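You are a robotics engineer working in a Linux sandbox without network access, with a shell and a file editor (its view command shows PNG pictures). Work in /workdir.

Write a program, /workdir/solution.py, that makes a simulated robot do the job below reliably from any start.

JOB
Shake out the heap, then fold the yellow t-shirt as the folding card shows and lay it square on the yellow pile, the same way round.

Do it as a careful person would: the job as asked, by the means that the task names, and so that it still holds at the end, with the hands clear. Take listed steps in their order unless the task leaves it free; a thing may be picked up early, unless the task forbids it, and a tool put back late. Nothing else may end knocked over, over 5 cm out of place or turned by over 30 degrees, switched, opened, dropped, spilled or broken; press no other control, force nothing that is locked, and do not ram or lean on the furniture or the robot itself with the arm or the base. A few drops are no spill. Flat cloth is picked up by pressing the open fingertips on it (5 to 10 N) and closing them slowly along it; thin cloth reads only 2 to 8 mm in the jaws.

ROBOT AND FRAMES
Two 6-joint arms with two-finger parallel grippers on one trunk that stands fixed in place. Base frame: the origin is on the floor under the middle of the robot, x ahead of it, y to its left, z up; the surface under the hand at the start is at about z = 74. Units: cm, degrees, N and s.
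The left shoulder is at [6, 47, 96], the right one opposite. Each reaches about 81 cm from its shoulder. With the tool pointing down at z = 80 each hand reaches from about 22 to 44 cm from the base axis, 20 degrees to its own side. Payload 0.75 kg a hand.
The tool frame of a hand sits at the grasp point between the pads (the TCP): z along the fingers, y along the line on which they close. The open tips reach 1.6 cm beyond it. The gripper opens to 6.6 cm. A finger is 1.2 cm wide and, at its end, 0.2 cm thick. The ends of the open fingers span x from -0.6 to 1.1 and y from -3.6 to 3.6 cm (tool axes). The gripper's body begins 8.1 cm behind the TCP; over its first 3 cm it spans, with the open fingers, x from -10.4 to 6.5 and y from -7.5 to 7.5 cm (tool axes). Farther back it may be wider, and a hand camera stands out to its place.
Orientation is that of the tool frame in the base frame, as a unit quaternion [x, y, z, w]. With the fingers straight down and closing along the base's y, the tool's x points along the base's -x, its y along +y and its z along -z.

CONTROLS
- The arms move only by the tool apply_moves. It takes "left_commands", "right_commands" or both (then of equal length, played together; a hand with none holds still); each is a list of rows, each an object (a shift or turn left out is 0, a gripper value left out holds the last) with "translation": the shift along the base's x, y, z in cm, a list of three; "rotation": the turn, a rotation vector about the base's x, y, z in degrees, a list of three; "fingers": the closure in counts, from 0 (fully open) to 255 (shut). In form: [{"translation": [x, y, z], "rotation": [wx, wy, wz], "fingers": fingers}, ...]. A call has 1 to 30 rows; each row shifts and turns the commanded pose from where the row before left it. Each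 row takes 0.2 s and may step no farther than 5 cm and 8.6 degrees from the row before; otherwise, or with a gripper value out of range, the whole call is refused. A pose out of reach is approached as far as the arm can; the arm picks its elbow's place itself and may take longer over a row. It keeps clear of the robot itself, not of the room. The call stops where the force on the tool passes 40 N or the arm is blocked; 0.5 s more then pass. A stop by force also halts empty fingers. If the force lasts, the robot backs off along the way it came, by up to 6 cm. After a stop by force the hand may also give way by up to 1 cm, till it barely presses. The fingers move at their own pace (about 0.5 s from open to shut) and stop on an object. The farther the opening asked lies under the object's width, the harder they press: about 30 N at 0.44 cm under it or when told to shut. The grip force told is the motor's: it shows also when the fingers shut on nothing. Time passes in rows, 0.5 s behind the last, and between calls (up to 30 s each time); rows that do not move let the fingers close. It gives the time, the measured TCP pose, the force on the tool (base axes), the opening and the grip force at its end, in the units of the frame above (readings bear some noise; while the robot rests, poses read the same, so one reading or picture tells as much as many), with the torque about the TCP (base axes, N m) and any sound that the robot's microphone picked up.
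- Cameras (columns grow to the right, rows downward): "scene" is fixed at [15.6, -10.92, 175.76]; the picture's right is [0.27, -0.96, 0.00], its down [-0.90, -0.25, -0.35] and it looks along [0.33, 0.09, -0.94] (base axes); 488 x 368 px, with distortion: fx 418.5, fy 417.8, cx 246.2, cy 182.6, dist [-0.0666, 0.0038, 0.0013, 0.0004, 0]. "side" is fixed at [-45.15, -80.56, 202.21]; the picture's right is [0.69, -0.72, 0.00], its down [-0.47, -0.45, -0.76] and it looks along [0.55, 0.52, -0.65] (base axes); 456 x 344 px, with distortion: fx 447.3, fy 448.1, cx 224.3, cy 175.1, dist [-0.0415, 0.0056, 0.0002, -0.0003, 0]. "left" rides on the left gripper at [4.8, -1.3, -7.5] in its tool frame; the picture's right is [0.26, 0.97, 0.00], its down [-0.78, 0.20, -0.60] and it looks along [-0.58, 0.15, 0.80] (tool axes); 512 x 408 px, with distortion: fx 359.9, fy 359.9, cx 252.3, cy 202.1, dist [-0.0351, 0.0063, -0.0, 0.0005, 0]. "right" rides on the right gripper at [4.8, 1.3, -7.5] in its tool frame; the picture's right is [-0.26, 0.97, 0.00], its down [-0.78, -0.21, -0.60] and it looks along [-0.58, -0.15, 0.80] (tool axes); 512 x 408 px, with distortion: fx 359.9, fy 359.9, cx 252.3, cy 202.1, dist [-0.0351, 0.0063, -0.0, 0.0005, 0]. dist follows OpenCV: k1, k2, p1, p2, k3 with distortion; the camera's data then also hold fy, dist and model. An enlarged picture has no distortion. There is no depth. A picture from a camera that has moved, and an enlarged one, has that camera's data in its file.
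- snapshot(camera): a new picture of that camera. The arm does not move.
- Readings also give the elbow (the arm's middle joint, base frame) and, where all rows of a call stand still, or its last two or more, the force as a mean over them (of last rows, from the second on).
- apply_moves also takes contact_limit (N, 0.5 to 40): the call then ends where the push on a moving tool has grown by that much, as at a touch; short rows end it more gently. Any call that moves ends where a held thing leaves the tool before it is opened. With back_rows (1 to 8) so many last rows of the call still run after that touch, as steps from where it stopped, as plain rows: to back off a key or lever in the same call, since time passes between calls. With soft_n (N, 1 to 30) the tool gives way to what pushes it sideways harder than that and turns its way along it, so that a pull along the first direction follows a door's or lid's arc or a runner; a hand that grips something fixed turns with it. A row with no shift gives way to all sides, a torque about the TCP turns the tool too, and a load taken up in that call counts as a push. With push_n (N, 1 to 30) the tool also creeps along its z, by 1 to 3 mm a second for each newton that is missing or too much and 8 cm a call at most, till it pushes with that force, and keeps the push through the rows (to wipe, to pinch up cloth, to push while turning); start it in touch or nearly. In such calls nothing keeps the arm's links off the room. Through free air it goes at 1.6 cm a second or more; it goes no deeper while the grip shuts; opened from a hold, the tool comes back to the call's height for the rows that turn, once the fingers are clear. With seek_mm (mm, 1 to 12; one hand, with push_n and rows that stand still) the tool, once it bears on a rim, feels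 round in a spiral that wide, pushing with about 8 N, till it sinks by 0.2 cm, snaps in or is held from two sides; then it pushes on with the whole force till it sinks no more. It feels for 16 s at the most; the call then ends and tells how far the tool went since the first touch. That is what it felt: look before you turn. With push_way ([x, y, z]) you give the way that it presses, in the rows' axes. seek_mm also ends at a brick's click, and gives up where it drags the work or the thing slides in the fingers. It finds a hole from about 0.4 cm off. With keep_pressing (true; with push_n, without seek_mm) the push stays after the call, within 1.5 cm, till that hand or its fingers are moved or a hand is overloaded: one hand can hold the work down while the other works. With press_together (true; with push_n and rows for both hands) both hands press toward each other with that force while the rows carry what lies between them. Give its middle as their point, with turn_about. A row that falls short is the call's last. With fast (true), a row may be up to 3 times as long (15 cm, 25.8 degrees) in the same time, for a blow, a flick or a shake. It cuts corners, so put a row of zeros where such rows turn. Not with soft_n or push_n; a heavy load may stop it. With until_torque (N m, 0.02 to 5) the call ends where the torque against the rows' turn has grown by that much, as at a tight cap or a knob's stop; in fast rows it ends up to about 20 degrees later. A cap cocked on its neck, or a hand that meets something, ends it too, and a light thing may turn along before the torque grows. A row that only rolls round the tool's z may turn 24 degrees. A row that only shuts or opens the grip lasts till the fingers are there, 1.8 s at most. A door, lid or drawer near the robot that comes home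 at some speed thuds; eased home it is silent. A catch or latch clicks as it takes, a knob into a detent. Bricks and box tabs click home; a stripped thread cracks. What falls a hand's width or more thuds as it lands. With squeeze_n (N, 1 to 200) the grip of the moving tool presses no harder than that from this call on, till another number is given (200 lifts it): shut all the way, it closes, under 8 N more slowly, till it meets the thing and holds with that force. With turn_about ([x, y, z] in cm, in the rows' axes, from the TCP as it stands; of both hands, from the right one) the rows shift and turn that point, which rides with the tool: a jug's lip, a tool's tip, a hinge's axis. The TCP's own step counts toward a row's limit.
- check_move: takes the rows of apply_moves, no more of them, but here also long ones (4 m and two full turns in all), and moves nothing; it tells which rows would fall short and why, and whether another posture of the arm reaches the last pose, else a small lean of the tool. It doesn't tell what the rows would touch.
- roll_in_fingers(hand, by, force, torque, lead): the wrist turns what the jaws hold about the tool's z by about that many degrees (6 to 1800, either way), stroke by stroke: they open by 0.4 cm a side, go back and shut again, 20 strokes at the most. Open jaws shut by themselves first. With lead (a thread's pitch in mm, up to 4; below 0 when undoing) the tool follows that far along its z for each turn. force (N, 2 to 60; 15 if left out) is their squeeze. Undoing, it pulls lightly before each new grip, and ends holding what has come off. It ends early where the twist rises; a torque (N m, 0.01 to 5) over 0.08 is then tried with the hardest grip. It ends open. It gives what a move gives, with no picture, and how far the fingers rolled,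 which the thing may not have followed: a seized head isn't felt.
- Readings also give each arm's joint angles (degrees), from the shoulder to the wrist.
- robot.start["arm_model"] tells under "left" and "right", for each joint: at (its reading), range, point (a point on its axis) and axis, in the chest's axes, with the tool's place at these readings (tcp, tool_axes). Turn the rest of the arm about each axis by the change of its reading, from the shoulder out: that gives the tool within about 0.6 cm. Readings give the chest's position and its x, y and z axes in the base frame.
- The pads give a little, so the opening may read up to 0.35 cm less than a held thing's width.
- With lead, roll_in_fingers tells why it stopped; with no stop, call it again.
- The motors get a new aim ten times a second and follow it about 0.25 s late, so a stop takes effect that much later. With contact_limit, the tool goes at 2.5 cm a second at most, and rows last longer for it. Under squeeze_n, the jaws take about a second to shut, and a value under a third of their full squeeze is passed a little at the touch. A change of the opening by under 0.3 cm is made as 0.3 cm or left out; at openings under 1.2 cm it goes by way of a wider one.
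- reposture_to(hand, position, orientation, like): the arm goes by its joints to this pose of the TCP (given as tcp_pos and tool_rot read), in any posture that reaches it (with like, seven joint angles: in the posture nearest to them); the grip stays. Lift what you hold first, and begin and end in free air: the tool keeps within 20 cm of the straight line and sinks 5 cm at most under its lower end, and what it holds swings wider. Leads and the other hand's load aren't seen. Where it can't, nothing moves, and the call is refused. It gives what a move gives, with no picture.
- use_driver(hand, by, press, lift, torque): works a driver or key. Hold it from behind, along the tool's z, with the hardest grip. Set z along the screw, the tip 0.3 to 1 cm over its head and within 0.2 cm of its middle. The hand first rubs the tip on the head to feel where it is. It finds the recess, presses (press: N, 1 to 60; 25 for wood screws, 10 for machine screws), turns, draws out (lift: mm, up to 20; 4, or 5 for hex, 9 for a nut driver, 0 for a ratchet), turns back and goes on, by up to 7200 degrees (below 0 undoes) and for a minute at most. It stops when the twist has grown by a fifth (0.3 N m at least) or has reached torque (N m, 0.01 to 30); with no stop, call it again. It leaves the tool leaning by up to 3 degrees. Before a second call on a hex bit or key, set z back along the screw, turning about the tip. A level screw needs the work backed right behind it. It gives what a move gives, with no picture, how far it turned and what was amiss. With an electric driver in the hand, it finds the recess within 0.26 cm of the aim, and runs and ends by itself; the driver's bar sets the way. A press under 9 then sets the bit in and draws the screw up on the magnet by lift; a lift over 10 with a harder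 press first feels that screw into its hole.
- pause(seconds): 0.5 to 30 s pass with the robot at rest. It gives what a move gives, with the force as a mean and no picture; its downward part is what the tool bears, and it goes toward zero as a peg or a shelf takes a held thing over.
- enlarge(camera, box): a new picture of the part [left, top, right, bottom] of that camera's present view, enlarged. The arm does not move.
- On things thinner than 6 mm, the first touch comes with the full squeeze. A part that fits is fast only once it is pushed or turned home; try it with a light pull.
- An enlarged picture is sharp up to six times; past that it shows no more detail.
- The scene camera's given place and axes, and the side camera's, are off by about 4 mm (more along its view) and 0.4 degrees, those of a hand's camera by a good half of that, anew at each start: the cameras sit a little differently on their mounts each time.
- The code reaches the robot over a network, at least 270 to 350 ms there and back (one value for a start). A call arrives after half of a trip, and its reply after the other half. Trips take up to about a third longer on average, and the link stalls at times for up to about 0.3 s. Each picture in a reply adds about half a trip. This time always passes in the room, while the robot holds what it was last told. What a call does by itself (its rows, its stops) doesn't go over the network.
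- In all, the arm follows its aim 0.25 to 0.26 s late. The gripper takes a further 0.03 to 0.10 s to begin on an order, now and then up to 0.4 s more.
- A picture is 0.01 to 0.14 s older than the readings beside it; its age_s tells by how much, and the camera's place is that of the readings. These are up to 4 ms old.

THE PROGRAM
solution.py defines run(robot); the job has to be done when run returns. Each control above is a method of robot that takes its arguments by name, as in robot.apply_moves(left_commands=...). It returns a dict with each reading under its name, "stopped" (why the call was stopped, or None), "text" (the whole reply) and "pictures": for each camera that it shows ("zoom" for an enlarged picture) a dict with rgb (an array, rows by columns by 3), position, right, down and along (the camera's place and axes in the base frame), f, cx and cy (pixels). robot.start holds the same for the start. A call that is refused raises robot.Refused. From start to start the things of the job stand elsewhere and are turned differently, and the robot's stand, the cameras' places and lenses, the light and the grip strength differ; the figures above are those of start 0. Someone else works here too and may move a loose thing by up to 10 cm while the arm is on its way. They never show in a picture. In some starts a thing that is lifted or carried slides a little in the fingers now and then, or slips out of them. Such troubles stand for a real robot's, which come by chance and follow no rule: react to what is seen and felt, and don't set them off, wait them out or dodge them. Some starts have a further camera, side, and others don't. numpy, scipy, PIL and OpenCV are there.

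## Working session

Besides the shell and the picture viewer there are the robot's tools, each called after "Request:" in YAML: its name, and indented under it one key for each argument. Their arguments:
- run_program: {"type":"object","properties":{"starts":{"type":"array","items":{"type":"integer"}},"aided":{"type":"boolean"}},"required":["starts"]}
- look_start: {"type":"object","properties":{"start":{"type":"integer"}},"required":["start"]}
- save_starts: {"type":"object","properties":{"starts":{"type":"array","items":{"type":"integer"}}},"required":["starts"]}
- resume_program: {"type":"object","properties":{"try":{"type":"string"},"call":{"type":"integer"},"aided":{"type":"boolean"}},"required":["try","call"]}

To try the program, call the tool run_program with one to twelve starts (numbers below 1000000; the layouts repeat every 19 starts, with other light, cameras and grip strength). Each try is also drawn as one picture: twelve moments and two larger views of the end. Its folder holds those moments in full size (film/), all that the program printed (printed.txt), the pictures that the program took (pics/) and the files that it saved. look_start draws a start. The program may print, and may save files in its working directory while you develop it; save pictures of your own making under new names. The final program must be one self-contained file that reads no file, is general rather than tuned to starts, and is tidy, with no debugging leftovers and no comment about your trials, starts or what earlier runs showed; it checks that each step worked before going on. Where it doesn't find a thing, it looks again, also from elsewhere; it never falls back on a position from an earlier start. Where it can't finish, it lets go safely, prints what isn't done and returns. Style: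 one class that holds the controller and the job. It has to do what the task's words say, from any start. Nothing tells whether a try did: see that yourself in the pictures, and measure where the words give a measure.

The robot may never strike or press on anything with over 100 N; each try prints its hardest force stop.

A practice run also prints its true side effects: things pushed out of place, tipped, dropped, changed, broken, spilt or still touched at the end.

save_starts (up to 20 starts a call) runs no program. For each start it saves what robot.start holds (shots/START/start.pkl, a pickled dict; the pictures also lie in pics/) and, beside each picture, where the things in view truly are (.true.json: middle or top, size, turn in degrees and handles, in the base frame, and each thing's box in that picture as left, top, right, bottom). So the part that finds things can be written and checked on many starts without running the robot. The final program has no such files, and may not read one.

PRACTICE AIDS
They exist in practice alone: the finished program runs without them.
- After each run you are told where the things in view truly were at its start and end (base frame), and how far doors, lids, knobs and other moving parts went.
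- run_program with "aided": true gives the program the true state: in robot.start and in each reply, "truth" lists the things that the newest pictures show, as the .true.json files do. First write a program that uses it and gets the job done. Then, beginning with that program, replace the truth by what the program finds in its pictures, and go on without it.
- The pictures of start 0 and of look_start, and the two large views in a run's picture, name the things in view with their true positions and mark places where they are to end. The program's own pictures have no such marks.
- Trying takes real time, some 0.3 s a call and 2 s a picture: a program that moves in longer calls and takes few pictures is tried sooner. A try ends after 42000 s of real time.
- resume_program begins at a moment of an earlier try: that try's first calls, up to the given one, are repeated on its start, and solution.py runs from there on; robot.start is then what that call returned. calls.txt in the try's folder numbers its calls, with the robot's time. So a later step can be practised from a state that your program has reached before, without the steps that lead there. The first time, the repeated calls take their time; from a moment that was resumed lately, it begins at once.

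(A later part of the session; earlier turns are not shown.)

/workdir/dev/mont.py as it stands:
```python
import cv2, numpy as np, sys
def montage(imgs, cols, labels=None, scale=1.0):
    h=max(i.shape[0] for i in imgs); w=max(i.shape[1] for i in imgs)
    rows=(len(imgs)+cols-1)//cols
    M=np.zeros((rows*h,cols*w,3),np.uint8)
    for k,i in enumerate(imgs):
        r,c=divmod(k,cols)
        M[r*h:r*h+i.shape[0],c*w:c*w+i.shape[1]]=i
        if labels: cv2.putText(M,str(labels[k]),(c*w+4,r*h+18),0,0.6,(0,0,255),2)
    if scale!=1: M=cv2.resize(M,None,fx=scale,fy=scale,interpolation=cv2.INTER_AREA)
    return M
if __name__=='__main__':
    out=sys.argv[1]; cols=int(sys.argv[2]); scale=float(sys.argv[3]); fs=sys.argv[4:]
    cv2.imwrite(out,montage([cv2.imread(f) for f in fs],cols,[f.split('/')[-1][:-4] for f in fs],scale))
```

```bash
cd /workdir && tail -c +28700 src/b_job.py; echo ------; cat dev/wrap.py
```

```text
OULDER[hand][:2]) < reach]

        needed = room('left', place(goals['left'], self.frame), 68.5).min(initial=39)
        shift = min(room('right', grips['right'][:2], 75.5).max(initial=0), max(needed - 6, 0))
        height = np.clip((needed - shift + 4.3) / 0.72, 14, 27)
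        self.move({hand: grip + np.r_[0.2 * shift * toward_hem, 0.5 * height, 0, 0, 0] for hand, grip in grips.items()},
                  {hand: grip + np.r_[shift * toward_hem, height, 0, 0, 0] for hand, grip in grips.items()}, speed=3)
        self.find_shirt()
        self.follow_collar(strip[strip[:, 1] > -8], shift + 0.72 * height - 4.3, toward_hem)
        self.move(*({hand: self.carrying(hand, at(place((u, v - before), self.frame), TABLE + z), grips[hand][3:5])
                     for hand, (u, v) in goals.items()}
                    for before, z in ((17, min(height, 17)), (9, 11), (3, 6), (0, 4))), speed=3.5)
        self.find_shirt()
        u, v = local(self.rim, self.frame).T
        seen = v[(abs(u) < 8.5) & (abs(v - fold) < 6)]
        further = np.clip(1.8 * (fold - np.median(seen)), -1, 5) if len(seen) > 10 else 2.5
        self.move({hand: self.aim[hand] - np.r_[further * toward_hem, 0, 0, 0, 0] for hand in HANDS}, speed=2)
        self.set_down(HANDS, 'plain', -toward_hem)
        self.find_shirt()
        low, high = self.ends()
        expect(abs(high - low - self.LENGTH) < 3, 'the hem did not fold to the right length')

    LENGTH, HEM_SHORT = 23.5, 5.5

    def follow_collar(self, outline, expected, way):
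        """Move the frame along with the collar end, which has been drawn about so far."""
        best = -np.inf
        for guess in [self.frame + np.r_[(expected + extra) * way, 0] for extra in (0, -3, 3, -6, 6)]:
            own = local(self.rim, guess)
            points = self.rim[(own[:, 1] > -2) & (abs(own[:, 0]) < 14)]
            if len(points) > 20:
                frame, distances = register(points, outline, guess, 30)
                score = np.exp(-(distances / 0.6) ** 2).sum()
            else:
                frame, score = guess, 0
            if score > best:
                found, best = frame, score
        self.frame = found

    # ------------------------------------------------------------ stacking

    def pusher(self, way, length, turn, overhang):
        """The hand and the poses that push the pile by a side, or None.

        overhang is how far the fingers' face may lean over the pile.
        """
        side = round(wrap(way - self.pile[2]) / 90) % 2
        lever = -130 * np.radians(turn) / length
        if abs(lever) > FOLDED_HALF[side] - 4.5:
            return None
        spots = []
        for share, gap in ((0, 3.5), (0, 0.6), (0.33, 0.6), (0.67, 0.6), (1, 0.6), (1, 3.5)):
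            middle, now = after_push(self.pile, way, share * length, share * turn)[:2], way + share * turn
            spots.append(np.r_[middle - (FOLDED_HALF[1 - side] + gap) * heading(now) + lever * heading(now + 90), now])
        if heading(way)[0] < -0.7 and spots[0][0] + 4 > self.far_limit(spots[0][1] - 5, spots[0][1] + 5):
            return None
        for tilt in range(-12, overhang + 1, 4):
            for hand, facing, lean in (('left', 180, tilt), ('right', 0, 30 - tilt)):
                turns = [wrap(now + facing - outward(hand, (x, y))) for x, y, now in spots]
                poses = [np.r_[x, y, TABLE + 1.1, lean * heading(now + facing), outward(hand, (x, y)) + turned]
                         for (x, y, now), turned in zip(spots, turns)]
                if max(np.abs(turns)) < 160 and all(arm_can(hand, p[:3], p[None, 3:5], 58.0)[0] for p in poses):
                    return hand, poses
        return None

    def slide_pile(self, shortfall, enough, overhang, keep_left_of=-np.inf):
        """Push the pile until the shortfall of its frame is small enough. Returns whether it is."""
        for _ in range(6):
            if shortfall(self.pile) <= enough:
                return True
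            options = []
            for push in product(self.pile[2] + np.arange(0, 360, 90), np.arange(2, 26, 1.5), np.arange(-36, 37, 4)):
                end = after_push(self.pile, *push)
                low = end[:2] - half_spans(end)
                if low[0] > self.edge - 1.5 and low[1] > keep_left_of and shortfall(end) < shortfall(self.pile) - 0.7:
                    options.append((shortfall(end) + 0.04 * push[1] + 0.015 * abs(push[2]), push))
            plan = next(filter(None, (self.pusher(*push, overhang) for _, push in sorted(options))), None)
            if plan is None:
                break
            hand, poses = plan
            self.move({hand: poses[0] + 14 * RISE, 'opening': FULL_OPENING, 'speed': 10}, {}, {hand: poses[0] + RISE})
            sag = (self.made_up(hand) - self.aim[hand]) * RISE
            self.move({hand: poses[0] + sag}, {hand: [pose + sag for pose in poses[1:-1]], 'speed': 1.3},
                      {hand: poses[-1] + sag})
            self.park(hand)
            self.look()
        return shortfall(self.pile) <= enough

    def stack(self):
        """Turn the folded shirt over in the air and lay it on the pile, which is drawn into reach for that."""
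        def beyond_reach(pile):
            return max(norm(place((-8.5, FOLDED_HALF[1] + 2), pile) - SHOULDER['right'][:2]) - 73.5, 0)

        hands = self.STACK_HANDS
        if len(hands) == 2:
            self.pile_home = self.pile.copy()
            expect(self.slide_pile(beyond_reach, 2.5, 24, GRID[self.shirt][:, 1].max() + 1.5),
                   'the pile is out of reach of the right hand')
        fold, collar = self.ends()
        middle = sum(self.edge_at(side, fold + 2, collar - 5) for side in (1, -1)) / 2
        self.take(self.lower_corners if len(hands) == 2 else lambda: {'left': place((middle, fold), self.frame)},
                  thickness=1.0, least_turn=-16, **self.EDGE_PINCH)
        own = {hand: local(self.where(hand), self.frame) - (middle, fold) for hand in hands}
        start, length = np.r_[place((middle, fold), self.frame), self.frame[2]], collar - fold
        grips = {hand: self.aim[hand].copy() for hand in hands}

        def holding(frame, z, lean):
            """The hands' poses when the frame lies on the fold and faces the way that the collar once did."""
            return {hand: self.carrying(hand, at(place(own[hand] * (1, 0), frame), z), -lean * heading(frame[2]),
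                                        grips[hand][5] + frame[2] - start[2]) for hand in hands}

        def on_pile(along):
            return np.r_[place((0, along), self.pile), start[2] + wrap(self.pile[2] + 180 - start[2])]

        high, end = PILE_TOP + length + 4, self.STUB - length / 2
        swing_round = [holding(start + share * (on_pile(length / 2 + 2) - start), high, 20 * share)
                       for share in np.linspace(0.1, 1, 10)]
        self.move({**self.raised(hands, 3), 'speed': 1.5}, holding(start + np.r_[6 * heading(start[2]), 0], high - 8, 0),
                  holding(start, high, 0), {hand: [poses[hand] for poses in swing_round] for hand in hands}, speed=3.5)
        self.move({hand: self.made_up(hand) for hand in hands})
        self.note('hang')
        self.move(holding(on_pile(length / 2 + 2), PILE_TOP + length, 20),
                  holding(on_pile(end + 3), PILE_TOP + 4, self.LAY_LEAN),
                  holding(on_pile(end), PILE_TOP + 2.3, self.LAY_LEAN), speed=2.5)
        self.note('down')
        self.set_down(hands, self.STACK_RELEASE, -heading(self.pile[2]))

    STUB, LAY_LEAN, STACK_HANDS, STACK_RELEASE = 0.5, 30, HANDS, 'plain'

    def note(self, tag):
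        pass

    def return_pile(self):
        def out_of_place(pile):
            return norm(pile[:2] - self.pile_home[:2]) + 0.12 * abs(wrap(pile[2] - self.pile_home[2]))

        if self.pile_home is not None:
            self.look()
            if not self.slide_pile(out_of_place, 2.5, -4):
                print('The pile is not quite back in its place.')
            self.pile_home = None

    # ------------------------------------------------------------ the job

    def give_up_grip(self):
        """Lay whatever is held on the free part of the table, and take the hands away."""
        if self.held:
            x, hands = max(38, self.edge + 12), list(self.held)
            places = {'left': -6, 'right': -24} if len(hands) == 2 else {hands[0]: -14}
            with suppress(RuntimeError):
                self.move({hand: self.aim[hand] + max(120 - self.aim[hand][2], 0) * RISE for hand in hands},
                          {hand: self.carrying(hand, (x, places[hand], 120)) for hand in hands},
                          {hand: self.carrying(hand, (x, places[hand], 92)) for hand in hands},
                          {hand: self.carrying(hand, (x, places[hand] + 14, TABLE + 2.5)) for hand in hands})
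        self.let_go(*HANDS)

    def run(self):
        self.survey()
        for _ in range(3):
            try:
                self.shake_out()
                self.fold_near_side()
                self.fold_far_side()
                self.fold_hem()
                self.stack()
                self.return_pile()
                return
            except RuntimeError as trouble:
                print(f'Starting again: {trouble}.')
                self.give_up_grip()
                self.return_pile()
------


# ================================================================ development only
import os, time, pickle, traceback, functools
class TimeUp(Exception): pass
LOG = open('log.txt', 'w', buffering=1)
def say(*a): print(*a, file=LOG)
CLEAR = 'mock' in os.getcwd()
_expect = expect
def expect(condition, complaint):
    if not condition: say('!! EXPECT', complaint)
    if not (SOFT and any(w in complaint for w in SOFT)): _expect(condition, complaint)
def r1(v): return np.round(np.asarray(v, float), 1).tolist()

class Dev(ShirtFolder):
    def __init__(self, robot):
        self.t0, self.n, self.nv, self.phase, self.T, self.looks = time.time(), 0, 0, 'start', None, []
        super().__init__(robot)
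    def call(self, control, **kw):
        if time.time() - self.t0 > WALL: raise TimeUp()
        r = super().call(control, **kw); self.n += 1
        if control not in ('snapshot', 'enlarge') and self.phase != 'calibrate':
            n = len(kw.get('left_commands') or kw.get('right_commands') or [])
            say(f"[{self.n}] {self.phase} {n}r{' push' if 'push_n' in kw else ''} wall {time.time()-self.t0:.0f} t {r['time_s']}", r['stopped'] or '', r['text'].split('time_s')[0].strip()[:200] if not r['stopped'] else '')
            if CLEAR and len(self.held) == 2: say('      clear', round(clearance(*(bulk(h, self.reading(h)) for h in HANDS)), 1))
            for h in HANDS:
                if h + '_commands' in kw:
                    say('    ', h[0], r1(self.where(h)), 'err', r1((self.reading(h) - self.sent[h])[:3]), 'F', r[h + '_contact_force'], 'w', r[h + '_gripper_width'], 'q', np.round(r[h + '_joint angles']).astype(int).tolist())
        for t in r.get('truth') or []:
            if t['name'] == 'yellow t-shirt': self.T = t
        if r.get('truth'): self.truth = r['truth']
        return r
    def look(self):
        super().look()
        self.nv += 1; self.lookname = f'v{self.nv:02d}_{self.phase}'
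        if self.T: say('  look', self.lookname, self.n, 'T', self.T['own_corners'], 'neck', self.T['neck'], 'open', self.T['lies_open'], 'top', self.T['top_z'], 'pile', None if self.pile is None else r1(self.pile))
        else: say('  look', self.lookname, self.n, 'pile', None if self.pile is None else r1(self.pile))
        self.looks.append(dict(name=self.lookname, call=self.n, T=self.T, truth=getattr(self, 'truth', None), rim=self.rim.astype(np.float32), frame=None if self.frame is None else self.frame.copy(), pile=self.pile, held={h: self.where(h) for h in self.held}, grips=[],
                               pic={k: v for k, v in self.scene.items() if k != 'rgb'}))
        cv2.imwrite(self.lookname + '.png', self.scene['rgb'][:, :, ::-1])
        self.dump()
    def dump(self): pickle.dump(self.looks, open('looks.pkl', 'wb'))
    def lies_open(self):
        ok = super().lies_open(); keep = self.frame.copy(); self.flatness = -1
        if ok: ShirtFolder.lies_flat(self)
        self.looks[-1]['frame'] = self.frame.copy(); self.dump()
        say('  open', ok, 'area', int(self.shirt.sum() / 25), 'flat', round(self.flatness, 2), r1(self.frame), {h: r1(local(self.where(h), self.frame)) for h in self.held}); self.frame = keep
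        return ok
    def lay_flat(self, gap, *a): say('  gap', round(gap, 1), {h: r1(v) for h, v in self.held.items()}); super().lay_flat(gap, *a)
    def side_edge(self, side):
        e = super().side_edge(side); say('  edge', side, r1(e), {h: r1(local(self.where(h), self.frame)) for h in self.held}); return e
    def ends(self):
        e = super().ends(); say('  ends', r1(e)); return e
    def note(self, tag):
        p = np.mean([self.where(h)[:3] for h in self.held], 0)
        self.closeup(tag, p[:2] if tag == 'hang' else self.pile, 22, p[2] - 10 if tag == 'hang' else PILE_TOP, ('scene', 'side')); say('  T', tag, self.T)
    def follow_collar(self, *a):
        f0 = self.frame.copy(); super().follow_collar(*a); self.looks[-1]['frame'] = self.frame.copy(); say('  follow', r1(f0), r1(self.frame), 'expected', round(a[1], 1)); self.dump()
    def pinch(self, grips, opening, *a):
        say('  pinch', {h: r1(g) for h, g in grips.items()}, opening); self.looks[-1]['grips'] += [(g, opening) for g in grips.values()]; self.dump()
        super().pinch(grips, opening, *a)
    def calibrate(self):
        super().calibrate(); say('  errors', r1(np.degrees(self.errors[:10])), r1(self.errors[10:13]), r1(np.degrees(self.errors[13:])), 'edge', self.edge, 'right', self.right_limit)
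    def pusher(self, *a):
        p = super().pusher(*a)
        if p: say('  push', r1(a), p[0], r1(p[1][0]))
        return p
    def closeup(self, tag, centre, half=20, z=TABLE, cams=('scene',)):
        for cam in cams:
            if cam not in self.robot.start['pictures']: continue
            ref = self.robot.start['pictures'][cam]
            uv = project(ref, [at(np.asarray(centre)[:2] + (i * half, j * half), z) for i, j in ((1, 0), (-1, 0), (0, 1), (0, -1))]); H, W = ref['rgb'].shape[:2]
            lo = np.clip(uv.min(0), 0, [W - 8, H - 8]); hi = np.clip(uv.max(0), lo + 8, [W, H])
            p = self.call('enlarge', camera=cam, box=[int(lo[0]), int(lo[1]), int(hi[0]), int(hi[1])])['pictures']['zoom']
            cv2.imwrite(f'z_{tag}_{cam}.png', p['rgb'][:, :, ::-1]); pickle.dump({k: v for k, v in p.items() if k != 'rgb'}, open(f'z_{tag}_{cam}.pkl', 'wb'))

def phase(name):
    inner = getattr(Dev, name)
    @functools.wraps(inner)
    def wrapped(self, *a, **k):
        outer, self.phase = self.phase, name
        say('==', name, 'call', self.n, 'wall', round(time.time() - self.t0), 't', self.state['time_s'])
        if name in SAVE:
            keep = {k: v for k, v in self.__dict__.items() if k in ('errors', 'aim', 'sent', 'held', 'edge', 'right_limit', 'frame', 'pile', 'pile_home')}
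            keep['free'] = np.packbits(self.free)
            pickle.dump(keep, open(f'state_{name}_{self.n}.pkl', 'wb'))
        try:
            result = inner(self, *a, **k)
            if name in AFTER: AFTER[name](self)
            return result
        finally: self.phase = outer
    setattr(Dev, name, wrapped)
SAVE = ('lay_flat', 'fold_near_side', 'fold_far_side', 'fold_hem', 'stack', 'return_pile')
def shirt_closeup(tag): return lambda s: s.closeup(f'{tag}{s.n}', GRID[s.shirt].mean(0), 27, cams=('scene', 'side'))
AFTER = {'fold_near_side': shirt_closeup('near'), 'fold_far_side': shirt_closeup('far'), 'fold_hem': shirt_closeup('hem'),
         'stack': lambda s: (s.closeup(f'stack{s.n}', s.pile, 20, PILE_TOP, ('scene', 'side')), say('  T', s.T))}
for _n in ('survey', 'calibrate', 'take_loose_corner', 'hang_and_trail', 'hang_and_drape', 'lay_flat', 'lay_face_down', 'fold_near_side', 'fold_far_side', 'fold_hem', 'stack', 'slide_pile', 'return_pile', 'give_up_grip'):
    phase(_n)

def run(robot):
    start = int(os.getcwd().split('start')[-1]) if 'start' in os.getcwd() else 0
    d = Dev(robot); var = variant(start); d.__dict__.update(var); say('variant', var)
    try: main(d)
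    except TimeUp: say('!! TIME UP')
    except RuntimeError as e: say('!! FAILED', e)
    except Exception: say('!! ' + traceback.format_exc())
    say('== end', 'call', d.n, 'wall', round(time.time() - d.t0), 't', d.state['time_s'])
```

Request:
run_program:
  starts: [0,1,2,3,5,6,8,9,11,15,17,26]
  aided: true

```text
start 0: the program ran to its end; ended at 325 s after 160 calls; force stops 0; side effects: none; picture: runs/013_start0/film.png
truly, at the start (base frame, cm): yellow t-shirt middle [40.8, -9.1, 77.5], its own corners (two of the hem, then the upper outer ends) [[42.4, -15.5, 74.1], [38.4, -9.7, 74.1], [43.3, 1.2, 74.1], [45.0, -7.3, 74.1]], the middle of its top edge [43.2, -7.9, 81.6], 17% lying open; folded yellow t-shirt middle [40.5, 24.6, 77.1], turned -85.0 degrees; folded yellow t-shirt middle [41.7, 25.4, 75.0], turned -88.0 degrees; malachite box middle [33.5, -52.6, 75.7], turned -96.0 degrees; azurite box middle [42.7, -52.6, 75.7], turned -83.0 degrees; folding card middle [73.0, 14.4, 88.5], turned -95.0 degrees
truly, at the end (base frame, cm): yellow t-shirt middle [37.2, 24.0, 78.6], its own corners (two of the hem, then the upper outer ends) [[41.4, 33.8, 74.4], [33.0, 15.6, 78.4], [44.8, 16.8, 78.6], [51.0, 33.4, 74.1]], the middle of its top edge [50.0, 15.4, 74.3], 39% lying open; amethyst box middle [33.5, -62.8, 75.7], turned -85.0 degrees; malachite box middle [33.5, -52.6, 75.7], turned -96.0 degrees; brown carton left bottom flap middle [35.0, -78.5, 74.8], turned to 0.0 degrees (shut 90.0, open 0.0); pyrite box middle [42.7, -62.8, 75.7], turned -93.0 degrees; brown carton front bottom flap middle [34.6, -82.0, 74.2], turned to 0.0 degrees (shut 90.0, open 0.0); brown carton left wall middle [43.0, -78.5, 74.8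], turned to 2.0 degrees (shut 90.0, open 0.0); azurite box middle [42.7, -52.6, 75.7], turned -83.0 degrees; brown carton middle [43.0, -82.0, 74.2], turned -90.0 degrees; brown carton left top flap middle [51.0, -78.5, 74.8], turned to 0.0 degrees (shut 90.0, open 0.0); brown carton back bottom flap middle [34.6, -96.0, 75.1], turned to 0.0 degrees (shut 90.0, open 0.0)
truly, parts that move: brown carton left wall turns from 90 (shut) to 0 (open) degrees: 2 at the start, 2 to 2 on the way, 2 at the end; brown carton left top flap turns from 90 (shut) to 0 (open) degrees: 0 at the start, 0 to 0 on the way, 0 at the end; brown carton left bottom flap turns from 90 (shut) to 0 (open) degrees: 0 at the start, 0 to 0 on the way, 0 at the end; brown carton front bottom flap turns from 90 (shut) to 0 (open) degrees: 0 at the start, 0 to 0 on the way, 0 at the end; brown carton back bottom flap turns from 90 (shut) to 0 (open) degrees: 0 at the start, 0 to 0 on the way, 0 at the end
The pile is not quite back in its place.

start 1: the program ran to its end; ended at 395 s after 163 calls; force stops 0; side effects: club tee is still touched; picture: runs/013_start1/film.png
truly, at the start (base frame, cm): yellow t-shirt middle [46.6, -0.7, 77.5], its own corners (two of the hem, then the upper outer ends) [[51.2, -5.3, 74.1], [44.9, -2.4, 74.1], [43.4, 9.5, 74.1], [49.2, 3.1, 74.1]], the middle of its top edge [48.0, 1.6, 81.6], 17% lying open; folded yellow t-shirt middle [46.7, 21.5, 77.1], turned -80.0 degrees; folded yellow t-shirt middle [47.8, 22.8, 75.0], turned -83.0 degrees
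truly, at the end (base frame, cm): yellow t-shirt middle [46.6, -17.0, 75.0], its own corners (two of the hem, then the upper outer ends) [[46.5, -34.2, 75.5], [45.2, -1.8, 74.7], [59.1, -2.0, 74.5], [51.5, -30.8, 74.1]], the middle of its top edge [56.3, -19.8, 76.4], 46% lying open; folded yellow t-shirt middle [46.7, 21.5, 77.1], turned -80.0 degrees; folded yellow t-shirt middle [47.8, 22.8, 75.0], turned -83.0 degrees; azurite box middle [42.7, -52.6, 75.7], turned -83.0 degrees; folding card middle [75.6, 23.5, 88.5], turned -104.0 degrees; malachite box middle [33.5, -52.6, 75.7], turned -96.0 degrees; label feeder middle [58.6, -58.0, 77.7], turned -90.0 degrees; pyrite box middle [42.7, -62.8, 75.7], turned -93.0 degrees
truly, parts that move: brown carton left bottom flap turns from 90 (shut) to 0 (open) degrees: 0 at the start, 0 to 0 on the way, 0 at the end; brown carton front bottom flap turns from 90 (shut) to 0 (open) degrees: 0 at the start, 0 to 0 on the way, 0 at the end; brown carton left top flap turns from 90 (shut) to 0 (open) degrees: 0 at the start, 0 to 0 on the way, 0 at the end; brown carton back bottom flap turns from 90 (shut) to 0 (open) degrees: 0 at the start, 0 to 0 on the way, 0 at the end

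start 2: the program ran to its end; ended at 250 s after 121 calls; force stops 0; side effects: club tee is still touched; picture: runs/013_start2/film.png
truly, at the start (base frame, cm): yellow t-shirt middle [42.2, -2.9, 77.5], its own corners (two of the hem, then the upper outer ends) [[42.4, -9.4, 74.1], [39.8, -3.0, 74.1], [46.9, 6.6, 74.1], [46.7, -2.0, 74.1]], the middle of its top edge [44.8, -2.2, 81.6], 17% lying open; folded yellow t-shirt middle [51.0, 27.2, 77.1], turned -73.0 degrees; folded yellow t-shirt middle [52.0, 28.5, 75.0], turned -75.0 degrees; malachite box middle [33.5, -52.6, 75.7], turned -96.0 degrees; azurite box middle [42.7, -52.6, 75.7], turned -83.0 degrees
truly, at the end (base frame, cm): yellow t-shirt middle [43.1, -12.1, 76.3], its own corners (two of the hem, then the upper outer ends) [[39.0, 3.3, 88.6], [53.0, 6.7, 82.3], [41.0, -21.0, 76.6], [43.7, -18.8, 75.5]], the middle of its top edge [42.7, -23.8, 74.2], 43% lying open; folded yellow t-shirt middle [51.0, 27.2, 77.1], turned -73.0 degrees; folding card middle [80.8, 4.2, 88.5], turned -105.0 degrees; folded yellow t-shirt middle [52.0, 28.5, 75.0], turned -75.0 degrees
truly, parts that move: brown carton left bottom flap turns from 90 (shut) to 0 (open) degrees: 0 at the start, 0 to 0 on the way, 0 at the end; brown carton front bottom flap turns from 90 (shut) to 0 (open) degrees: 0 at the start, 0 to 0 on the way, 0 at the end; brown carton left wall turns from 90 (shut) to 0 (open) degrees: 2 at the start, 2 to 2 on the way, 2 at the end; brown carton left top flap turns from 90 (shut) to 0 (open) degrees: 0 at the start, 0 to 0 on the way, 0 at the end

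start 3: the program ran to its end; ended at 354 s after 172 calls; force stops 0; side effects: none; picture: runs/013_start3/film.png
truly, at the start (base frame, cm): yellow t-shirt middle [44.9, -8.4, 77.5], its own corners (two of the hem, then the upper outer ends) [[47.4, -14.4, 74.1], [42.6, -9.3, 74.1], [45.9, 2.2, 74.1], [48.7, -5.9, 74.1]], the middle of its top edge [47.1, -6.7, 81.6], 17% lying open; folded yellow t-shirt middle [40.7, 22.7, 77.1], turned -85.0 degrees; folded yellow t-shirt middle [41.9, 23.5, 75.0], turned -87.0 degrees
truly, at the end (base frame, cm): yellow t-shirt middle [37.8, 21.7, 79.0], its own corners (two of the hem, then the upper outer ends) [[39.3, 33.2, 74.5], [34.0, 11.1, 77.5], [41.3, 19.4, 78.5], [52.9, 29.1, 77.9]], the middle of its top edge [53.7, 16.1, 75.7], 37% lying open; amethyst box middle [33.5, -62.8, 75.7], turned -85.0 degrees; malachite box middle [33.5, -52.6, 75.7], turned -96.0 degrees; brown carton left bottom flap middle [35.0, -78.5, 74.8], turned to 0.0 degrees (shut 90.0, open 0.0); pyrite box middle [42.7, -62.8, 75.7], turned -93.0 degrees; brown carton front bottom flap middle [34.6, -82.0, 74.2], turned to 0.0 degrees (shut 90.0, open 0.0); brown carton left wall middle [43.0, -78.5, 74.8], turned to 2.0 degrees (shut 90.0, open 0.0); azurite box middle [42.7, -52.6, 75.7], turned -83.0 degrees; brown carton middle [43.0, -82.0, 74.2], turned -90.0 degrees; brown carton left top flap middle [51.0, -78.5, 74.8], turned to 0.0 degrees (shut 90.0, open 0.0); brown carton back bottom flap middle [34.6, -96.0, 75.1], turned to 0.0 degrees (shut 90.0, open 0.0)
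truly, parts that move: brown carton left top flap turns from 90 (shut) to 0 (open) degrees: 0 at the start, 0 to 0 on the way, 0 at the end; brown carton left bottom flap turns from 90 (shut) to 0 (open) degrees: 0 at the start, 0 to 0 on the way, 0 at the end; brown carton front bottom flap turns from 90 (shut) to 0 (open) degrees: 0 at the start, 0 to 0 on the way, 0 at the end; brown carton left wall turns from 90 (shut) to 0 (open) degrees: 2 at the start, 2 to 2 on the way, 2 at the end; brown carton back bottom flap turns from 90 (shut) to 0 (open) degrees: 0 at the start, 0 to 0 on the way, 0 at the end
The pile is not quite back in its place.

start 5: the program ran to its end; ended at 263 s after 128 calls; force stops 0; side effects: club pile was pushed out of place; club tee is still touched; picture: runs/013_start5/film.png
truly, at the start (base frame, cm): yellow t-shirt middle [41.0, 1.0, 77.5], its own corners (two of the hem, then the upper outer ends) [[45.1, -4.0, 74.1], [39.1, -0.5, 74.1], [38.9, 11.5, 74.1], [44.0, 4.5, 74.1]], the middle of its top edge [42.6, 3.2, 81.6], 17% lying open; folded yellow t-shirt middle [46.2, 42.4, 77.1], turned -90.0 degrees; folded yellow t-shirt middle [47.1, 42.8, 75.0], turned -92.0 degrees; folding card middle [79.0, 29.4, 88.5], turned -98.0 degrees; malachite box middle [33.5, -42.6, 75.7], turned -96.0 degrees; azurite box middle [42.7, -42.6, 75.7], turned -83.0 degrees
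truly, at the end (base frame, cm): yellow t-shirt middle [34.4, 5.0, 87.8], its own corners (two of the hem, then the upper outer ends) [[27.8, -3.6, 93.2], [44.4, 0.7, 95.3], [51.1, 12.5, 76.5], [28.6, 1.0, 74.8]], the middle of its top edge [31.0, 5.1, 74.2], 17% lying open; folded yellow t-shirt middle [39.8, 25.2, 77.1], turned -123.0 degrees; folded yellow t-shirt middle [40.7, 25.3, 75.0], turned -126.0 degrees
truly, parts that move: brown carton left bottom flap turns from 90 (shut) to 0 (open) degrees: 0 at the start, 0 to 0 on the way, 0 at the end; brown carton front bottom flap turns from 90 (shut) to 0 (open) degrees: 0 at the start, 0 to 0 on the way, 0 at the end; brown carton left wall turns from 90 (shut) to 0 (open) degrees: 2 at the start, 2 to 2 on the way, 2 at the end; brown carton back bottom flap turns from 90 (shut) to 0 (open) degrees: 0 at the start, 0 to 0 on the way, 0 at the end; brown carton back wall turns from 90 (shut) to 0 (open) degrees: 178 at the start, 178 to 178 on the way, 178 at the end; brown carton left top flap turns from 90 (shut) to 0 (open) degrees: 0 at the start, 0 to 0 on the way, 0 at the end

start 6: the program ran to its end; ended at 233 s after 112 calls; force stops 0; side effects: club tee is still touched; picture: runs/013_start6/film.png
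truly, at the start (base frame, cm): yellow t-shirt middle [47.6, -6.5, 77.5], its own corners (two of the hem, then the upper outer ends) [[52.2, -11.0, 74.1], [45.9, -8.2, 74.1], [44.4, 3.7, 74.1], [50.2, -2.7, 74.1]], the middle of its top edge [49.0, -4.1, 81.6], 17% lying open; folded yellow t-shirt middle [43.3, 25.6, 77.1], turned -87.0 degrees; folded yellow t-shirt middle [44.3, 26.1, 75.0], turned -90.0 degrees
truly, at the end (base frame, cm): yellow t-shirt middle [41.6, -4.7, 77.2], its own corners (two of the hem, then the upper outer ends) [[36.0, 12.0, 85.8], [49.1, 11.2, 78.8], [46.1, -11.8, 76.4], [42.3, -12.6, 75.3]], the middle of its top edge [38.4, -22.7, 74.2], 43% lying open; folded yellow t-shirt middle [43.3, 25.6, 77.1], turned -87.0 degrees; folded yellow t-shirt middle [44.3, 26.1, 75.0], turned -90.0 degrees; folding card middle [78.5, 2.0, 88.5], turned -105.0 degrees
truly, parts that move: brown carton left bottom flap turns from 90 (shut) to 0 (open) degrees: 0 at the start, 0 to 0 on the way, 0 at the end; brown carton front bottom flap turns from 90 (shut) to 0 (open) degrees: 0 at the start, 0 to 0 on the way, 0 at the end; brown carton left wall turns from 90 (shut) to 0 (open) degrees: 2 at the start, 2 to 2 on the way, 2 at the end

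start 8: the program ran to its end; ended at 250 s after 124 calls; force stops 0; side effects: club pile was pushed out of place; club tee is still touched; picture: runs/013_start8/film.png
truly, at the start (base frame, cm): yellow t-shirt middle [35.3, -5.7, 77.5], its own corners (two of the hem, then the upper outer ends) [[36.0, -12.1, 74.1], [32.9, -5.9, 74.1], [39.3, 4.2, 74.1], [39.7, -4.4, 74.1]], the middle of its top edge [37.8, -4.8, 81.6], 17% lying open; folded yellow t-shirt middle [44.0, 32.8, 77.1], turned -76.0 degrees; folded yellow t-shirt middle [45.1, 34.1, 75.0], turned -79.0 degrees; folding card middle [75.4, 21.9, 88.5], turned -87.0 degrees
truly, at the end (base frame, cm): yellow t-shirt middle [44.6, 18.2, 80.0], its own corners (two of the hem, then the upper outer ends) [[38.7, 16.8, 78.6], [45.6, 27.9, 78.7], [55.0, 22.9, 78.2], [46.1, 14.7, 78.2]], the middle of its top edge [57.5, 9.6, 75.6], 34% lying open; folded yellow t-shirt middle [44.1, 20.6, 77.1], turned -109.0 degrees; folded yellow t-shirt middle [45.0, 20.6, 75.0], turned -112.0 degrees; folding card middle [75.4, 21.9, 88.5], turned -87.0 degrees
truly, parts that move: brown carton left bottom flap turns from 90 (shut) to 0 (open) degrees: 0 at the start, 0 to 0 on the way, 0 at the end; brown carton front bottom flap turns from 90 (shut) to 0 (open) degrees: 0 at the start, 0 to 0 on the way, 0 at the end; brown carton left wall turns from 90 (shut) to 0 (open) degrees: 2 at the start, 2 to 2 on the way, 2 at the end; brown carton back bottom flap turns from 90 (shut) to 0 (open) degrees: 0 at the start, 0 to 0 on the way, 0 at the end; brown carton left top flap turns from 90 (shut) to 0 (open) degrees: 0 at the start, 0 to 0 on the way, 0 at the end; brown carton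 front top flap turns from 90 (shut) to 0 (open) degrees: 0 at the start, 0 to 0 on the way, 0 at the end; brown carton back wall turns from 90 (shut) to 0 (open) degrees: 178 at the start, 178 to 178 on the way, 178 at the end

start 9: the program ran to its end; ended at 206 s after 102 calls; force stops 0; side effects: club tee is still touched; picture: runs/013_start9/film.png
truly, at the start (base frame, cm): yellow t-shirt middle [48.5, -10.9, 77.5], its own corners (two of the hem, then the upper outer ends) [[50.7, -17.1, 74.1], [46.2, -11.8, 74.1], [50.0, -0.4, 74.1], [52.5, -8.7, 74.1]], the middle of its top edge [50.7, -9.4, 81.6], 17% lying open; folded yellow t-shirt middle [50.2, 18.7, 77.1], turned -83.0 degrees; folded yellow t-shirt middle [51.4, 19.7, 75.0], turned -86.0 degrees; malachite box middle [38.5, -57.6, 75.7], turned -96.0 degrees; azurite box middle [47.7, -57.6, 75.7], turned -83.0 degrees
truly, at the end (base frame, cm): yellow t-shirt middle [46.0, -22.4, 74.1], its own corners (two of the hem, then the upper outer ends) [[60.0, 2.4, 75.2], [32.5, 1.1, 74.8], [27.4, -32.6, 65.6], [70.3, -29.8, 74.0]], the middle of its top edge [45.6, -42.7, 74.2], 88% lying open; label feeder middle [63.6, -63.0, 77.7], turned -90.0 degrees; folding card middle [84.0, 1.8, 88.5], turned -83.0 degrees; azurite box middle [47.7, -57.6, 75.7], turned -83.0 degrees; malachite box middle [38.5, -57.6, 75.7], turned -96.0 degrees; pyrite box middle [47.7, -67.8, 75.7], turned -93.0 degrees
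truly, parts that move: brown carton left bottom flap turns from 90 (shut) to 0 (open) degrees: 0 at the start, 0 to 0 on the way, 0 at the end; brown carton front bottom flap turns from 90 (shut) to 0 (open) degrees: 0 at the start, 0 to 0 on the way, 0 at the end; brown carton left wall turns from 90 (shut) to 0 (open) degrees: 2 at the start, 2 to 2 on the way, 2 at the end; brown carton left top flap turns from 90 (shut) to 0 (open) degrees: 0 at the start, 0 to 0 on the way, 0 at the end

start 11: the program ran to its end; ended at 300 s after 149 calls; force stops 0; side effects: club pile was pushed out of place; club tee is still touched; picture: runs/013_start11/film.png
truly, at the start (base frame, cm): yellow t-shirt middle [46.3, -10.3, 77.5], its own corners (two of the hem, then the upper outer ends) [[48.3, -16.5, 74.1], [44.0, -11.0, 74.1], [48.2, 0.2, 74.1], [50.4, -8.1, 74.1]], the middle of its top edge [48.6, -8.8, 81.6], 17% lying open; folded yellow t-shirt middle [44.8, 21.5, 77.1], turned -81.0 degrees; folded yellow t-shirt middle [46.0, 22.7, 75.0], turned -84.0 degrees; malachite box middle [33.5, -62.6, 75.7], turned -96.0 degrees; folding card middle [76.3, 7.4, 88.5], turned -70.0 degrees; azurite box middle [42.7, -62.6, 75.7], turned -83.0 degrees
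truly, at the end (base frame, cm): yellow t-shirt middle [36.6, -17.1, 75.6], its own corners (two of the hem, then the upper outer ends) [[31.3, -19.5, 80.0], [43.7, -19.8, 77.4], [34.4, -17.0, 75.2], [34.2, -22.7, 75.4]], the middle of its top edge [40.0, -31.8, 74.2], 31% lying open; folded yellow t-shirt middle [44.8, 15.3, 77.1], turned -103.0 degrees; folded yellow t-shirt middle [45.8, 15.0, 75.0], turned -106.0 degrees; folding card middle [76.3, 7.4, 88.5], turned -70.0 degrees
truly, parts that move: brown carton left bottom flap turns from 90 (shut) to 0 (open) degrees: 0 at the start, 0 to 0 on the way, 0 at the end; brown carton front bottom flap turns from 90 (shut) to 0 (open) degrees: 0 at the start, 0 to 0 on the way, 0 at the end; brown carton left wall turns from 90 (shut) to 0 (open) degrees: 2 at the start, 2 to 2 on the way, 2 at the end

start 15: the program ran to its end; ended at 337 s after 157 calls; force stops 0; side effects: none; picture: runs/013_start15/film.png
truly, at the start (base frame, cm): yellow t-shirt middle [42.9, -1.2, 77.5], its own corners (two of the hem, then the upper outer ends) [[46.5, -6.6, 74.1], [40.9, -2.5, 74.1], [41.9, 9.4, 74.1], [46.2, 2.0, 74.1]], the middle of its top edge [44.8, 0.8, 81.6], 17% lying open; folded yellow t-shirt middle [38.8, 27.7, 77.1], turned -84.0 degrees; folded yellow t-shirt middle [40.0, 28.6, 75.0], turned -87.0 degrees; azurite box middle [37.7, -47.6, 75.7], turned -83.0 degrees
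truly, at the end (base frame, cm): yellow t-shirt middle [42.2, 28.8, 80.1], its own corners (two of the hem, then the upper outer ends) [[39.0, 27.5, 78.3], [41.3, 37.6, 79.1], [42.3, 29.3, 78.8], [53.5, 18.6, 76.5]], the middle of its top edge [49.7, 21.1, 78.8], 25% lying open; amethyst box middle [28.5, -57.8, 75.7], turned -85.0 degrees; brown carton left bottom flap middle [30.0, -73.5, 74.8], turned to 0.0 degrees (shut 90.0, open 0.0); brown carton front bottom flap middle [29.6, -77.0, 74.2], turned to 0.0 degrees (shut 90.0, open 0.0); pyrite box middle [37.7, -57.8, 75.7], turned -93.0 degrees; malachite box middle [28.5, -47.6, 75.7], turned -96.0 degrees; brown carton left wall middle [38.0, -73.5, 74.8], turned to 2.0 degrees (shut 90.0, open 0.0); brown carton middle [38.0, -77.0, 74.2], turned -90.0 degrees; azurite box middle [37.7, -47.6, 75.7], turned -83.0 degrees; brown carton back bottom flap middle [29.6, -91.0, 75.1], turned to 0.0 degrees (shut 90.0, open 0.0); brown carton left top flap middle [46.0, -73.5, 74.8], turned to 0.0 degrees (shut 90.0, open 0.0); brown carton front top flap middle [46.4, -77.0, 74.2], turned to 0.0 degrees (shut 90.0, open 0.0); brown carton back wall middle [38.0, -91.0, 75.1], turned to 178.0 degrees (shut 90.0, open 0.0)
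truly, parts that move: brown carton left bottom flap turns from 90 (shut) to 0 (open) degrees: 0 at the start, 0 to 0 on the way, 0 at the end; brown carton front bottom flap turns from 90 (shut) to 0 (open) degrees: 0 at the start, 0 to 0 on the way, 0 at the end; brown carton left wall turns from 90 (shut) to 0 (open) degrees: 2 at the start, 2 to 2 on the way, 2 at the end; brown carton left top flap turns from 90 (shut) to 0 (open) degrees: 0 at the start, 0 to 0 on the way, 0 at the end; brown carton back bottom flap turns from 90 (shut) to 0 (open) degrees: 0 at the start, 0 to 0 on the way, 0 at the end; brown carton front top flap turns from 90 (shut) to 0 (open) degrees: 0 at the start, 0 to 0 on the way, 0 at the end; brown carton back wall turns from 90 (shut) to 0 (open) degrees: 178 at the start, 178 to 178 on the way, 178 at the end

start 17: the program ran to its end; ended at 199 s after 104 calls; force stops 0; side effects: club tee is still touched; picture: runs/013_start17/film.png
truly, at the start (base frame, cm): yellow t-shirt middle [39.3, -3.4, 77.5], its own corners (two of the hem, then the upper outer ends) [[41.0, -9.7, 74.1], [36.9, -4.1, 74.1], [41.8, 6.9, 74.1], [43.5, -1.5, 74.1]], the middle of its top edge [41.7, -2.1, 81.6], 17% lying open; folded yellow t-shirt middle [38.4, 34.9, 77.1], turned -100.0 degrees; folded yellow t-shirt middle [39.4, 34.5, 75.0], turned -103.0 degrees; folding card middle [69.3, 21.8, 88.5], turned -77.0 degrees; malachite box middle [28.5, -47.6, 75.7], turned -96.0 degrees; azurite box middle [37.7, -47.6, 75.7], turned -83.0 degrees
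truly, at the end (base frame, cm): yellow t-shirt middle [43.5, -14.0, 75.4], its own corners (two of the hem, then the upper outer ends) [[37.6, 10.8, 74.6], [50.0, 4.8, 74.9], [45.7, -18.2, 76.5], [41.6, -22.9, 75.3]], the middle of its top edge [42.9, -33.4, 74.2], 49% lying open; folding card middle [69.3, 21.8, 88.5], turned -77.0 degrees; azurite box middle [37.7, -47.6, 75.7], turned -83.0 degrees; folded yellow t-shirt middle [38.4, 34.9, 77.1], turned -100.0 degrees; folded yellow t-shirt middle [39.4, 34.5, 75.0], turned -103.0 degrees; malachite box middle [28.5, -47.6, 75.7], turned -96.0 degrees; label feeder middle [53.6, -53.0, 77.7], turned -90.0 degrees; pyrite box middle [37.7, -57.8, 75.7], turned -93.0 degrees; amethyst box middle [28.5, -57.8, 75.7], turned -85.0 degrees
truly, parts that move: brown carton left bottom flap turns from 90 (shut) to 0 (open) degrees: 0 at the start, 0 to 0 on the way, 0 at the end; brown carton front bottom flap turns from 90 (shut) to 0 (open) degrees: 0 at the start, 0 to 0 on the way, 0 at the end; brown carton left wall turns from 90 (shut) to 0 (open) degrees: 2 at the start, 2 to 2 on the way, 2 at the end; brown carton back bottom flap turns from 90 (shut) to 0 (open) degrees: 0 at the start, 0 to 0 on the way, 0 at the end; brown carton left top flap turns from 90 (shut) to 0 (open) degrees: 0 at the start, 0 to 0 on the way, 0 at the end; brown carton back wall turns from 90 (shut) to 0 (open) degrees: 178 at the start, 178 to 178 on the way, 178 at the end

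start 26: the program ran to its end; ended at 216 s after 109 calls; force stops 0; side effects: none; picture: runs/013_start26/film.png
truly, at the start (base frame, cm): yellow t-shirt middle [44.1, 7.4, 77.5], its own corners (two of the hem, then the upper outer ends) [[46.2, 1.2, 74.1], [41.8, 6.6, 74.1], [45.7, 17.9, 74.1], [48.1, 9.6, 74.1]], the middle of its top edge [46.4, 8.8, 81.6], 17% lying open; folded yellow t-shirt middle [52.7, 39.7, 77.1], turned -100.0 degrees; folded yellow t-shirt middle [53.7, 39.2, 75.0], turned -102.0 degrees; malachite box middle [38.5, -37.6, 75.7], turned -96.0 degrees; azurite box middle [47.7, -37.6, 75.7], turned -83.0 degrees
truly, at the end (base frame, cm): yellow t-shirt middle [45.2, -2.9, 75.3], its own corners (two of the hem, then the upper outer ends) [[49.2, 18.5, 76.7], [39.3, 23.5, 74.6], [44.7, -10.7, 74.5], [45.5, -12.9, 75.4]], the middle of its top edge [43.1, -17.2, 74.2], 46% lying open; brown carton left bottom flap middle [40.0, -63.5, 74.8], turned to 0.0 degrees (shut 90.0, open 0.0); brown carton front bottom flap middle [39.6, -67.0, 74.2], turned to 0.0 degrees (shut 90.0, open 0.0); amethyst box middle [38.5, -47.8, 75.7], turned -85.0 degrees; brown carton back bottom flap middle [39.6, -81.0, 75.1], turned to 0.0 degrees (shut 90.0, open 0.0); brown carton left wall middle [48.0, -63.5, 74.8], turned to 2.0 degrees (shut 90.0, open 0.0); brown carton middle [48.0, -67.0, 74.2], turned -90.0 degrees; brown carton back wall middle [48.0, -81.0, 75.1], turned to 178.0 degrees (shut 90.0, open 0.0); pyrite box middle [47.7, -47.8, 75.7], turned -93.0 degrees; malachite box middle [38.5, -37.6, 75.7], turned -96.0 degrees
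truly, parts that move: brown carton left bottom flap turns from 90 (shut) to 0 (open) degrees: 0 at the start, 0 to 0 on the way, 0 at the end; brown carton left wall turns from 90 (shut) to 0 (open) degrees: 2 at the start, 2 to 2 on the way, 2 at the end; brown carton back wall turns from 90 (shut) to 0 (open) degrees: 178 at the start, 178 to 178 on the way, 178 at the end; brown carton left top flap turns from 90 (shut) to 0 (open) degrees: 0 at the start, 0 to 0 on the way, 0 at the end; brown carton front top flap turns from 90 (shut) to 0 (open) degrees: 0 at the start, 0 to 0 on the way, 0 at the end; brown carton front bottom flap turns from 90 (shut) to 0 (open) degrees: 0 at the start, 0 to 0 on the way, 0 at the end; brown carton back bottom flap turns from 90 (shut) to 0 (open) degrees: 0 at the start, 0 to 0 on the way, 0 at the end
```

```bash
cd /workdir && for s in 0 1 2 3 5 6 8 9 11 15 17 26; do echo "##### $s"; grep -E '^(==|!!)' runs/013_start$s/log.txt | awk '{ if ($1=="==") printf "%s@%s(%s) ", $2, $4, $6; else printf "\n   %s\n", $0 }'; echo; done; cat dev/rev.py
```

```text
##### 0
survey@0(0) calibrate@2(3) take_loose_corner@54(83) hang_and_trail@57(204) hang_and_drape@63(1058) lay_face_down@71(2063) lay_flat@71(2063) lay_flat@81(2745) lay_flat@94(3600) fold_near_side@97(3773) fold_far_side@106(3996) fold_hem@117(4324) stack@130(4620) slide_pile@130(4620) return_pile@149(5137) slide_pile@150(5138) end@160(5222) 
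##### 1
survey@0(0) calibrate@2(4) take_loose_corner@55(87) hang_and_trail@58(267) hang_and_drape@64(990) lay_face_down@72(1973) lay_flat@72(1973) lay_flat@86(3086) hang_and_trail@92(3446) hang_and_drape@98(3927) lay_face_down@106(4346) lay_flat@106(4346) hang_and_trail@113(4566) hang_and_drape@119(4783) lay_face_down@127(5074) lay_flat@127(5074) lay_flat@146(5546) fold_near_side@149(5721) 
   !! EXPECT a side did not fold along its line
fold_far_side@158(5910) 
   !! EXPECT a side of the shirt is not to be seen

   !! AGAIN a side of the shirt is not to be seen
end@163(6188) 
##### 2
survey@0(0) calibrate@2(3) take_loose_corner@52(88) hang_and_trail@55(416) hang_and_drape@61(1267) lay_face_down@69(2055) lay_flat@69(2055) lay_flat@79(2865) lay_flat@87(3287) fold_near_side@90(3485) fold_far_side@99(3676) fold_hem@110(3982) 
   !! EXPECT a hand did not get where it was sent

   !! AGAIN a hand did not get where it was sent
end@121(4451) 
##### 3
survey@0(0) calibrate@2(5) take_loose_corner@50(77) hang_and_trail@53(242) hang_and_drape@59(1124) lay_face_down@67(1881) lay_flat@67(1881) lay_flat@82(2997) lay_flat@90(3334) fold_near_side@93(3596) fold_far_side@102(3888) fold_hem@113(4120) stack@126(4451) slide_pile@126(4451) return_pile@145(5019) slide_pile@146(5021) end@172(5184) 
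##### 5
survey@0(0) calibrate@2(3) take_loose_corner@48(74) hang_and_trail@51(383) hang_and_drape@57(1159) lay_face_down@65(2082) lay_flat@65(2082) lay_flat@75(2833) lay_flat@83(3299) fold_near_side@86(3497) fold_far_side@95(3839) 
   !! EXPECT a side did not fold along its line
fold_hem@106(4116) stack@119(4410) slide_pile@119(4410) 
   !! EXPECT a move was stopped (stopped in row 1 (left hand): the arm was blocked (arm near the other arm); the commanded pose is now the measured one)

   !! AGAIN a move was stopped (stopped in row 1 (left hand): the arm was blocked (arm near the other arm); the commanded pose is now the measured one)
end@128(4551) 
##### 6
survey@0(0) calibrate@2(3) take_loose_corner@48(82) hang_and_trail@51(414) hang_and_drape@57(1277) lay_face_down@65(2092) lay_flat@65(2092) lay_flat@75(2867) lay_flat@83(3245) fold_near_side@86(3452) fold_far_side@95(3669) 
   !! EXPECT a side did not fold along its line
fold_hem@106(4041) 
   !! EXPECT a hand did not get where it was sent

   !! AGAIN a hand did not get where it was sent
end@112(4292) 
##### 8
survey@0(0) calibrate@2(4) take_loose_corner@48(81) hang_and_trail@51(431) hang_and_drape@57(1210) lay_face_down@65(2124) lay_flat@65(2124) lay_flat@75(2723) fold_near_side@78(2920) fold_far_side@87(3102) fold_hem@98(3407) stack@111(4016) slide_pile@111(4016) 
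   !! EXPECT a hand did not get where it was sent

   !! AGAIN a hand did not get where it was sent
end@124(4584) 
##### 9
survey@0(0) calibrate@2(4) take_loose_corner@48(75) hang_and_trail@51(224) hang_and_drape@57(1055) lay_face_down@65(1825) lay_flat@65(1825) lay_flat@75(2733) 
   !! AGAIN the fingers did not catch the cloth
end@102(3884) 
##### 11
survey@0(0) calibrate@2(3) take_loose_corner@56(83) hang_and_trail@59(210) hang_and_drape@65(1061) lay_face_down@73(1987) lay_flat@73(1987) lay_flat@83(2772) lay_flat@96(3571) fold_near_side@99(3743) fold_far_side@108(3927) fold_hem@119(4300) stack@132(4568) slide_pile@132(4568) 
   !! EXPECT a hand did not get where it was sent

   !! AGAIN a hand did not get where it was sent
end@149(5055) 
##### 15
survey@0(0) calibrate@2(5) take_loose_corner@48(76) hang_and_trail@51(431) hang_and_drape@57(1103) lay_face_down@65(1881) lay_flat@65(1881) lay_flat@75(2679) hang_and_trail@81(3040) hang_and_drape@87(3456) lay_face_down@95(4039) lay_flat@95(4039) lay_flat@105(4458) fold_near_side@108(4594) fold_far_side@117(4740) fold_hem@128(4909) stack@141(5156) return_pile@155(5406) end@157(5407) 
##### 17
survey@0(0) calibrate@2(4) take_loose_corner@52(82) hang_and_trail@55(245) hang_and_drape@61(1118) lay_face_down@69(2080) lay_flat@69(2080) lay_flat@79(2839) lay_flat@87(3184) fold_near_side@90(3427) fold_far_side@99(3677) 
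   !! EXPECT a side of the shirt is not to be seen

   !! AGAIN a side of the shirt is not to be seen
end@104(3790) 
##### 26
survey@0(0) calibrate@2(4) take_loose_corner@52(82) hang_and_trail@61(1036) hang_and_drape@67(1957) lay_face_down@75(2793) lay_flat@75(2793) lay_flat@85(3369) fold_near_side@88(3590) fold_far_side@97(3788) fold_hem@108(4141) 
   !! EXPECT a corner of the shirt is out of reach

   !! AGAIN a corner of the shirt is out of reach
end@109(4142) 
"""Review helpers: python dev/rev.py RUN pattern [starts...] -> tmp/a.png"""
import sys,pickle,glob,os,re; sys.path.insert(0,'/workdir/dev')
from mont import montage
exec(open('/workdir/src/a_base.py').read())
def looks(run,k): return pickle.load(open(f'/workdir/runs/{run}_start{k}/looks.pkl','rb'))
def starts(run): return sorted(int(p.split('start')[-1]) for p in glob.glob(f'/workdir/runs/{run}_start*'))
def pic(run,k,L): return dict(L['pic'],rgb=cv2.imread(f"/workdir/runs/{run}_start{k}/{L['name']}.png")[:,:,::-1].copy())
def zpic(path): return dict(pickle.load(open(path[:-4]+'.pkl','rb')),rgb=cv2.imread(path)[:,:,::-1].copy())
def ortho(p,box,px=5,z=TABLE+.4):
    x1,x0,y1,y0=box; X,Y=np.meshgrid(np.arange(x1,x0,-1/px),np.arange(y1,y0,-1/px),indexing='ij')
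    uv=project(p,np.dstack([X,Y,np.full(X.shape,z)])).astype(np.float32)
    return cv2.remap(p['rgb'],uv[...,0],uv[...,1],cv2.INTER_CUBIC)[:,:,::-1].copy(),lambda q:np.round((np.array([y1,x1])-np.asarray(q,float)[...,1::-1])*px).astype(np.int32)
def draw(run,k,L,box=(75,15,25,-55),px=4,rim=True,outline=True):
    o,c=ortho(pic(run,k,L),box,px)
    if rim:
        for q in c(L['rim'])[::2]:
            if 0<=q[0]<o.shape[1] and 0<=q[1]<o.shape[0]: o[q[1],q[0]]=(255,0,0)
    if outline and L['frame'] is not None and re.search('lay_face|fold',L['name']):
        lo=-10.1 if 'fold' in L['name'] else -99; hi=10.1 if re.search('far|hem',L['name']) else 99
        cv2.polylines(o,[c(place(np.clip(OUTLINE,(lo,-99),(hi,99)),L['frame']))],True,(0,255,0),1)
    if L['T']:
        for p,col in zip(L['T']['own_corners'],[(0,160,0),(0,90,0),(255,255,0),(0,120,255)]): cv2.circle(o,tuple(c(p).tolist()),4,col,1)
    for g,op in L['grips']: cv2.line(o,*(tuple(c(g[:2]+s*op/2*heading(g[5]+90)).tolist()) for s in(1,-1)),(0,0,255),2)
    for g in L['held'].values(): cv2.drawMarker(o,tuple(c(g).tolist()),(255,255,255),cv2.MARKER_CROSS,8)
    return o
if __name__=='__main__':
    run,pat=sys.argv[1:3]; ks=[int(a) for a in sys.argv[3:]] or starts(run); ims=[];lab=[]
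    for k in ks:
        for L in looks(run,k):
            if re.search(pat,L['name']): ims.append(draw(run,k,L,px=float(os.environ.get('PX',4)))); lab.append(f"{k} {L['name'][:3]} {L['name'][4:][-9:]}")
    cv2.imwrite('/workdir/tmp/a.png',montage(ims,int(os.environ.get('COLS',6)),lab,1)); print(len(ims))
```

```bash
cd /workdir && PX=3.4 COLS=7 python dev/rev.py 013 'lay_face|fold' 0 3 2
```

```text
37
```

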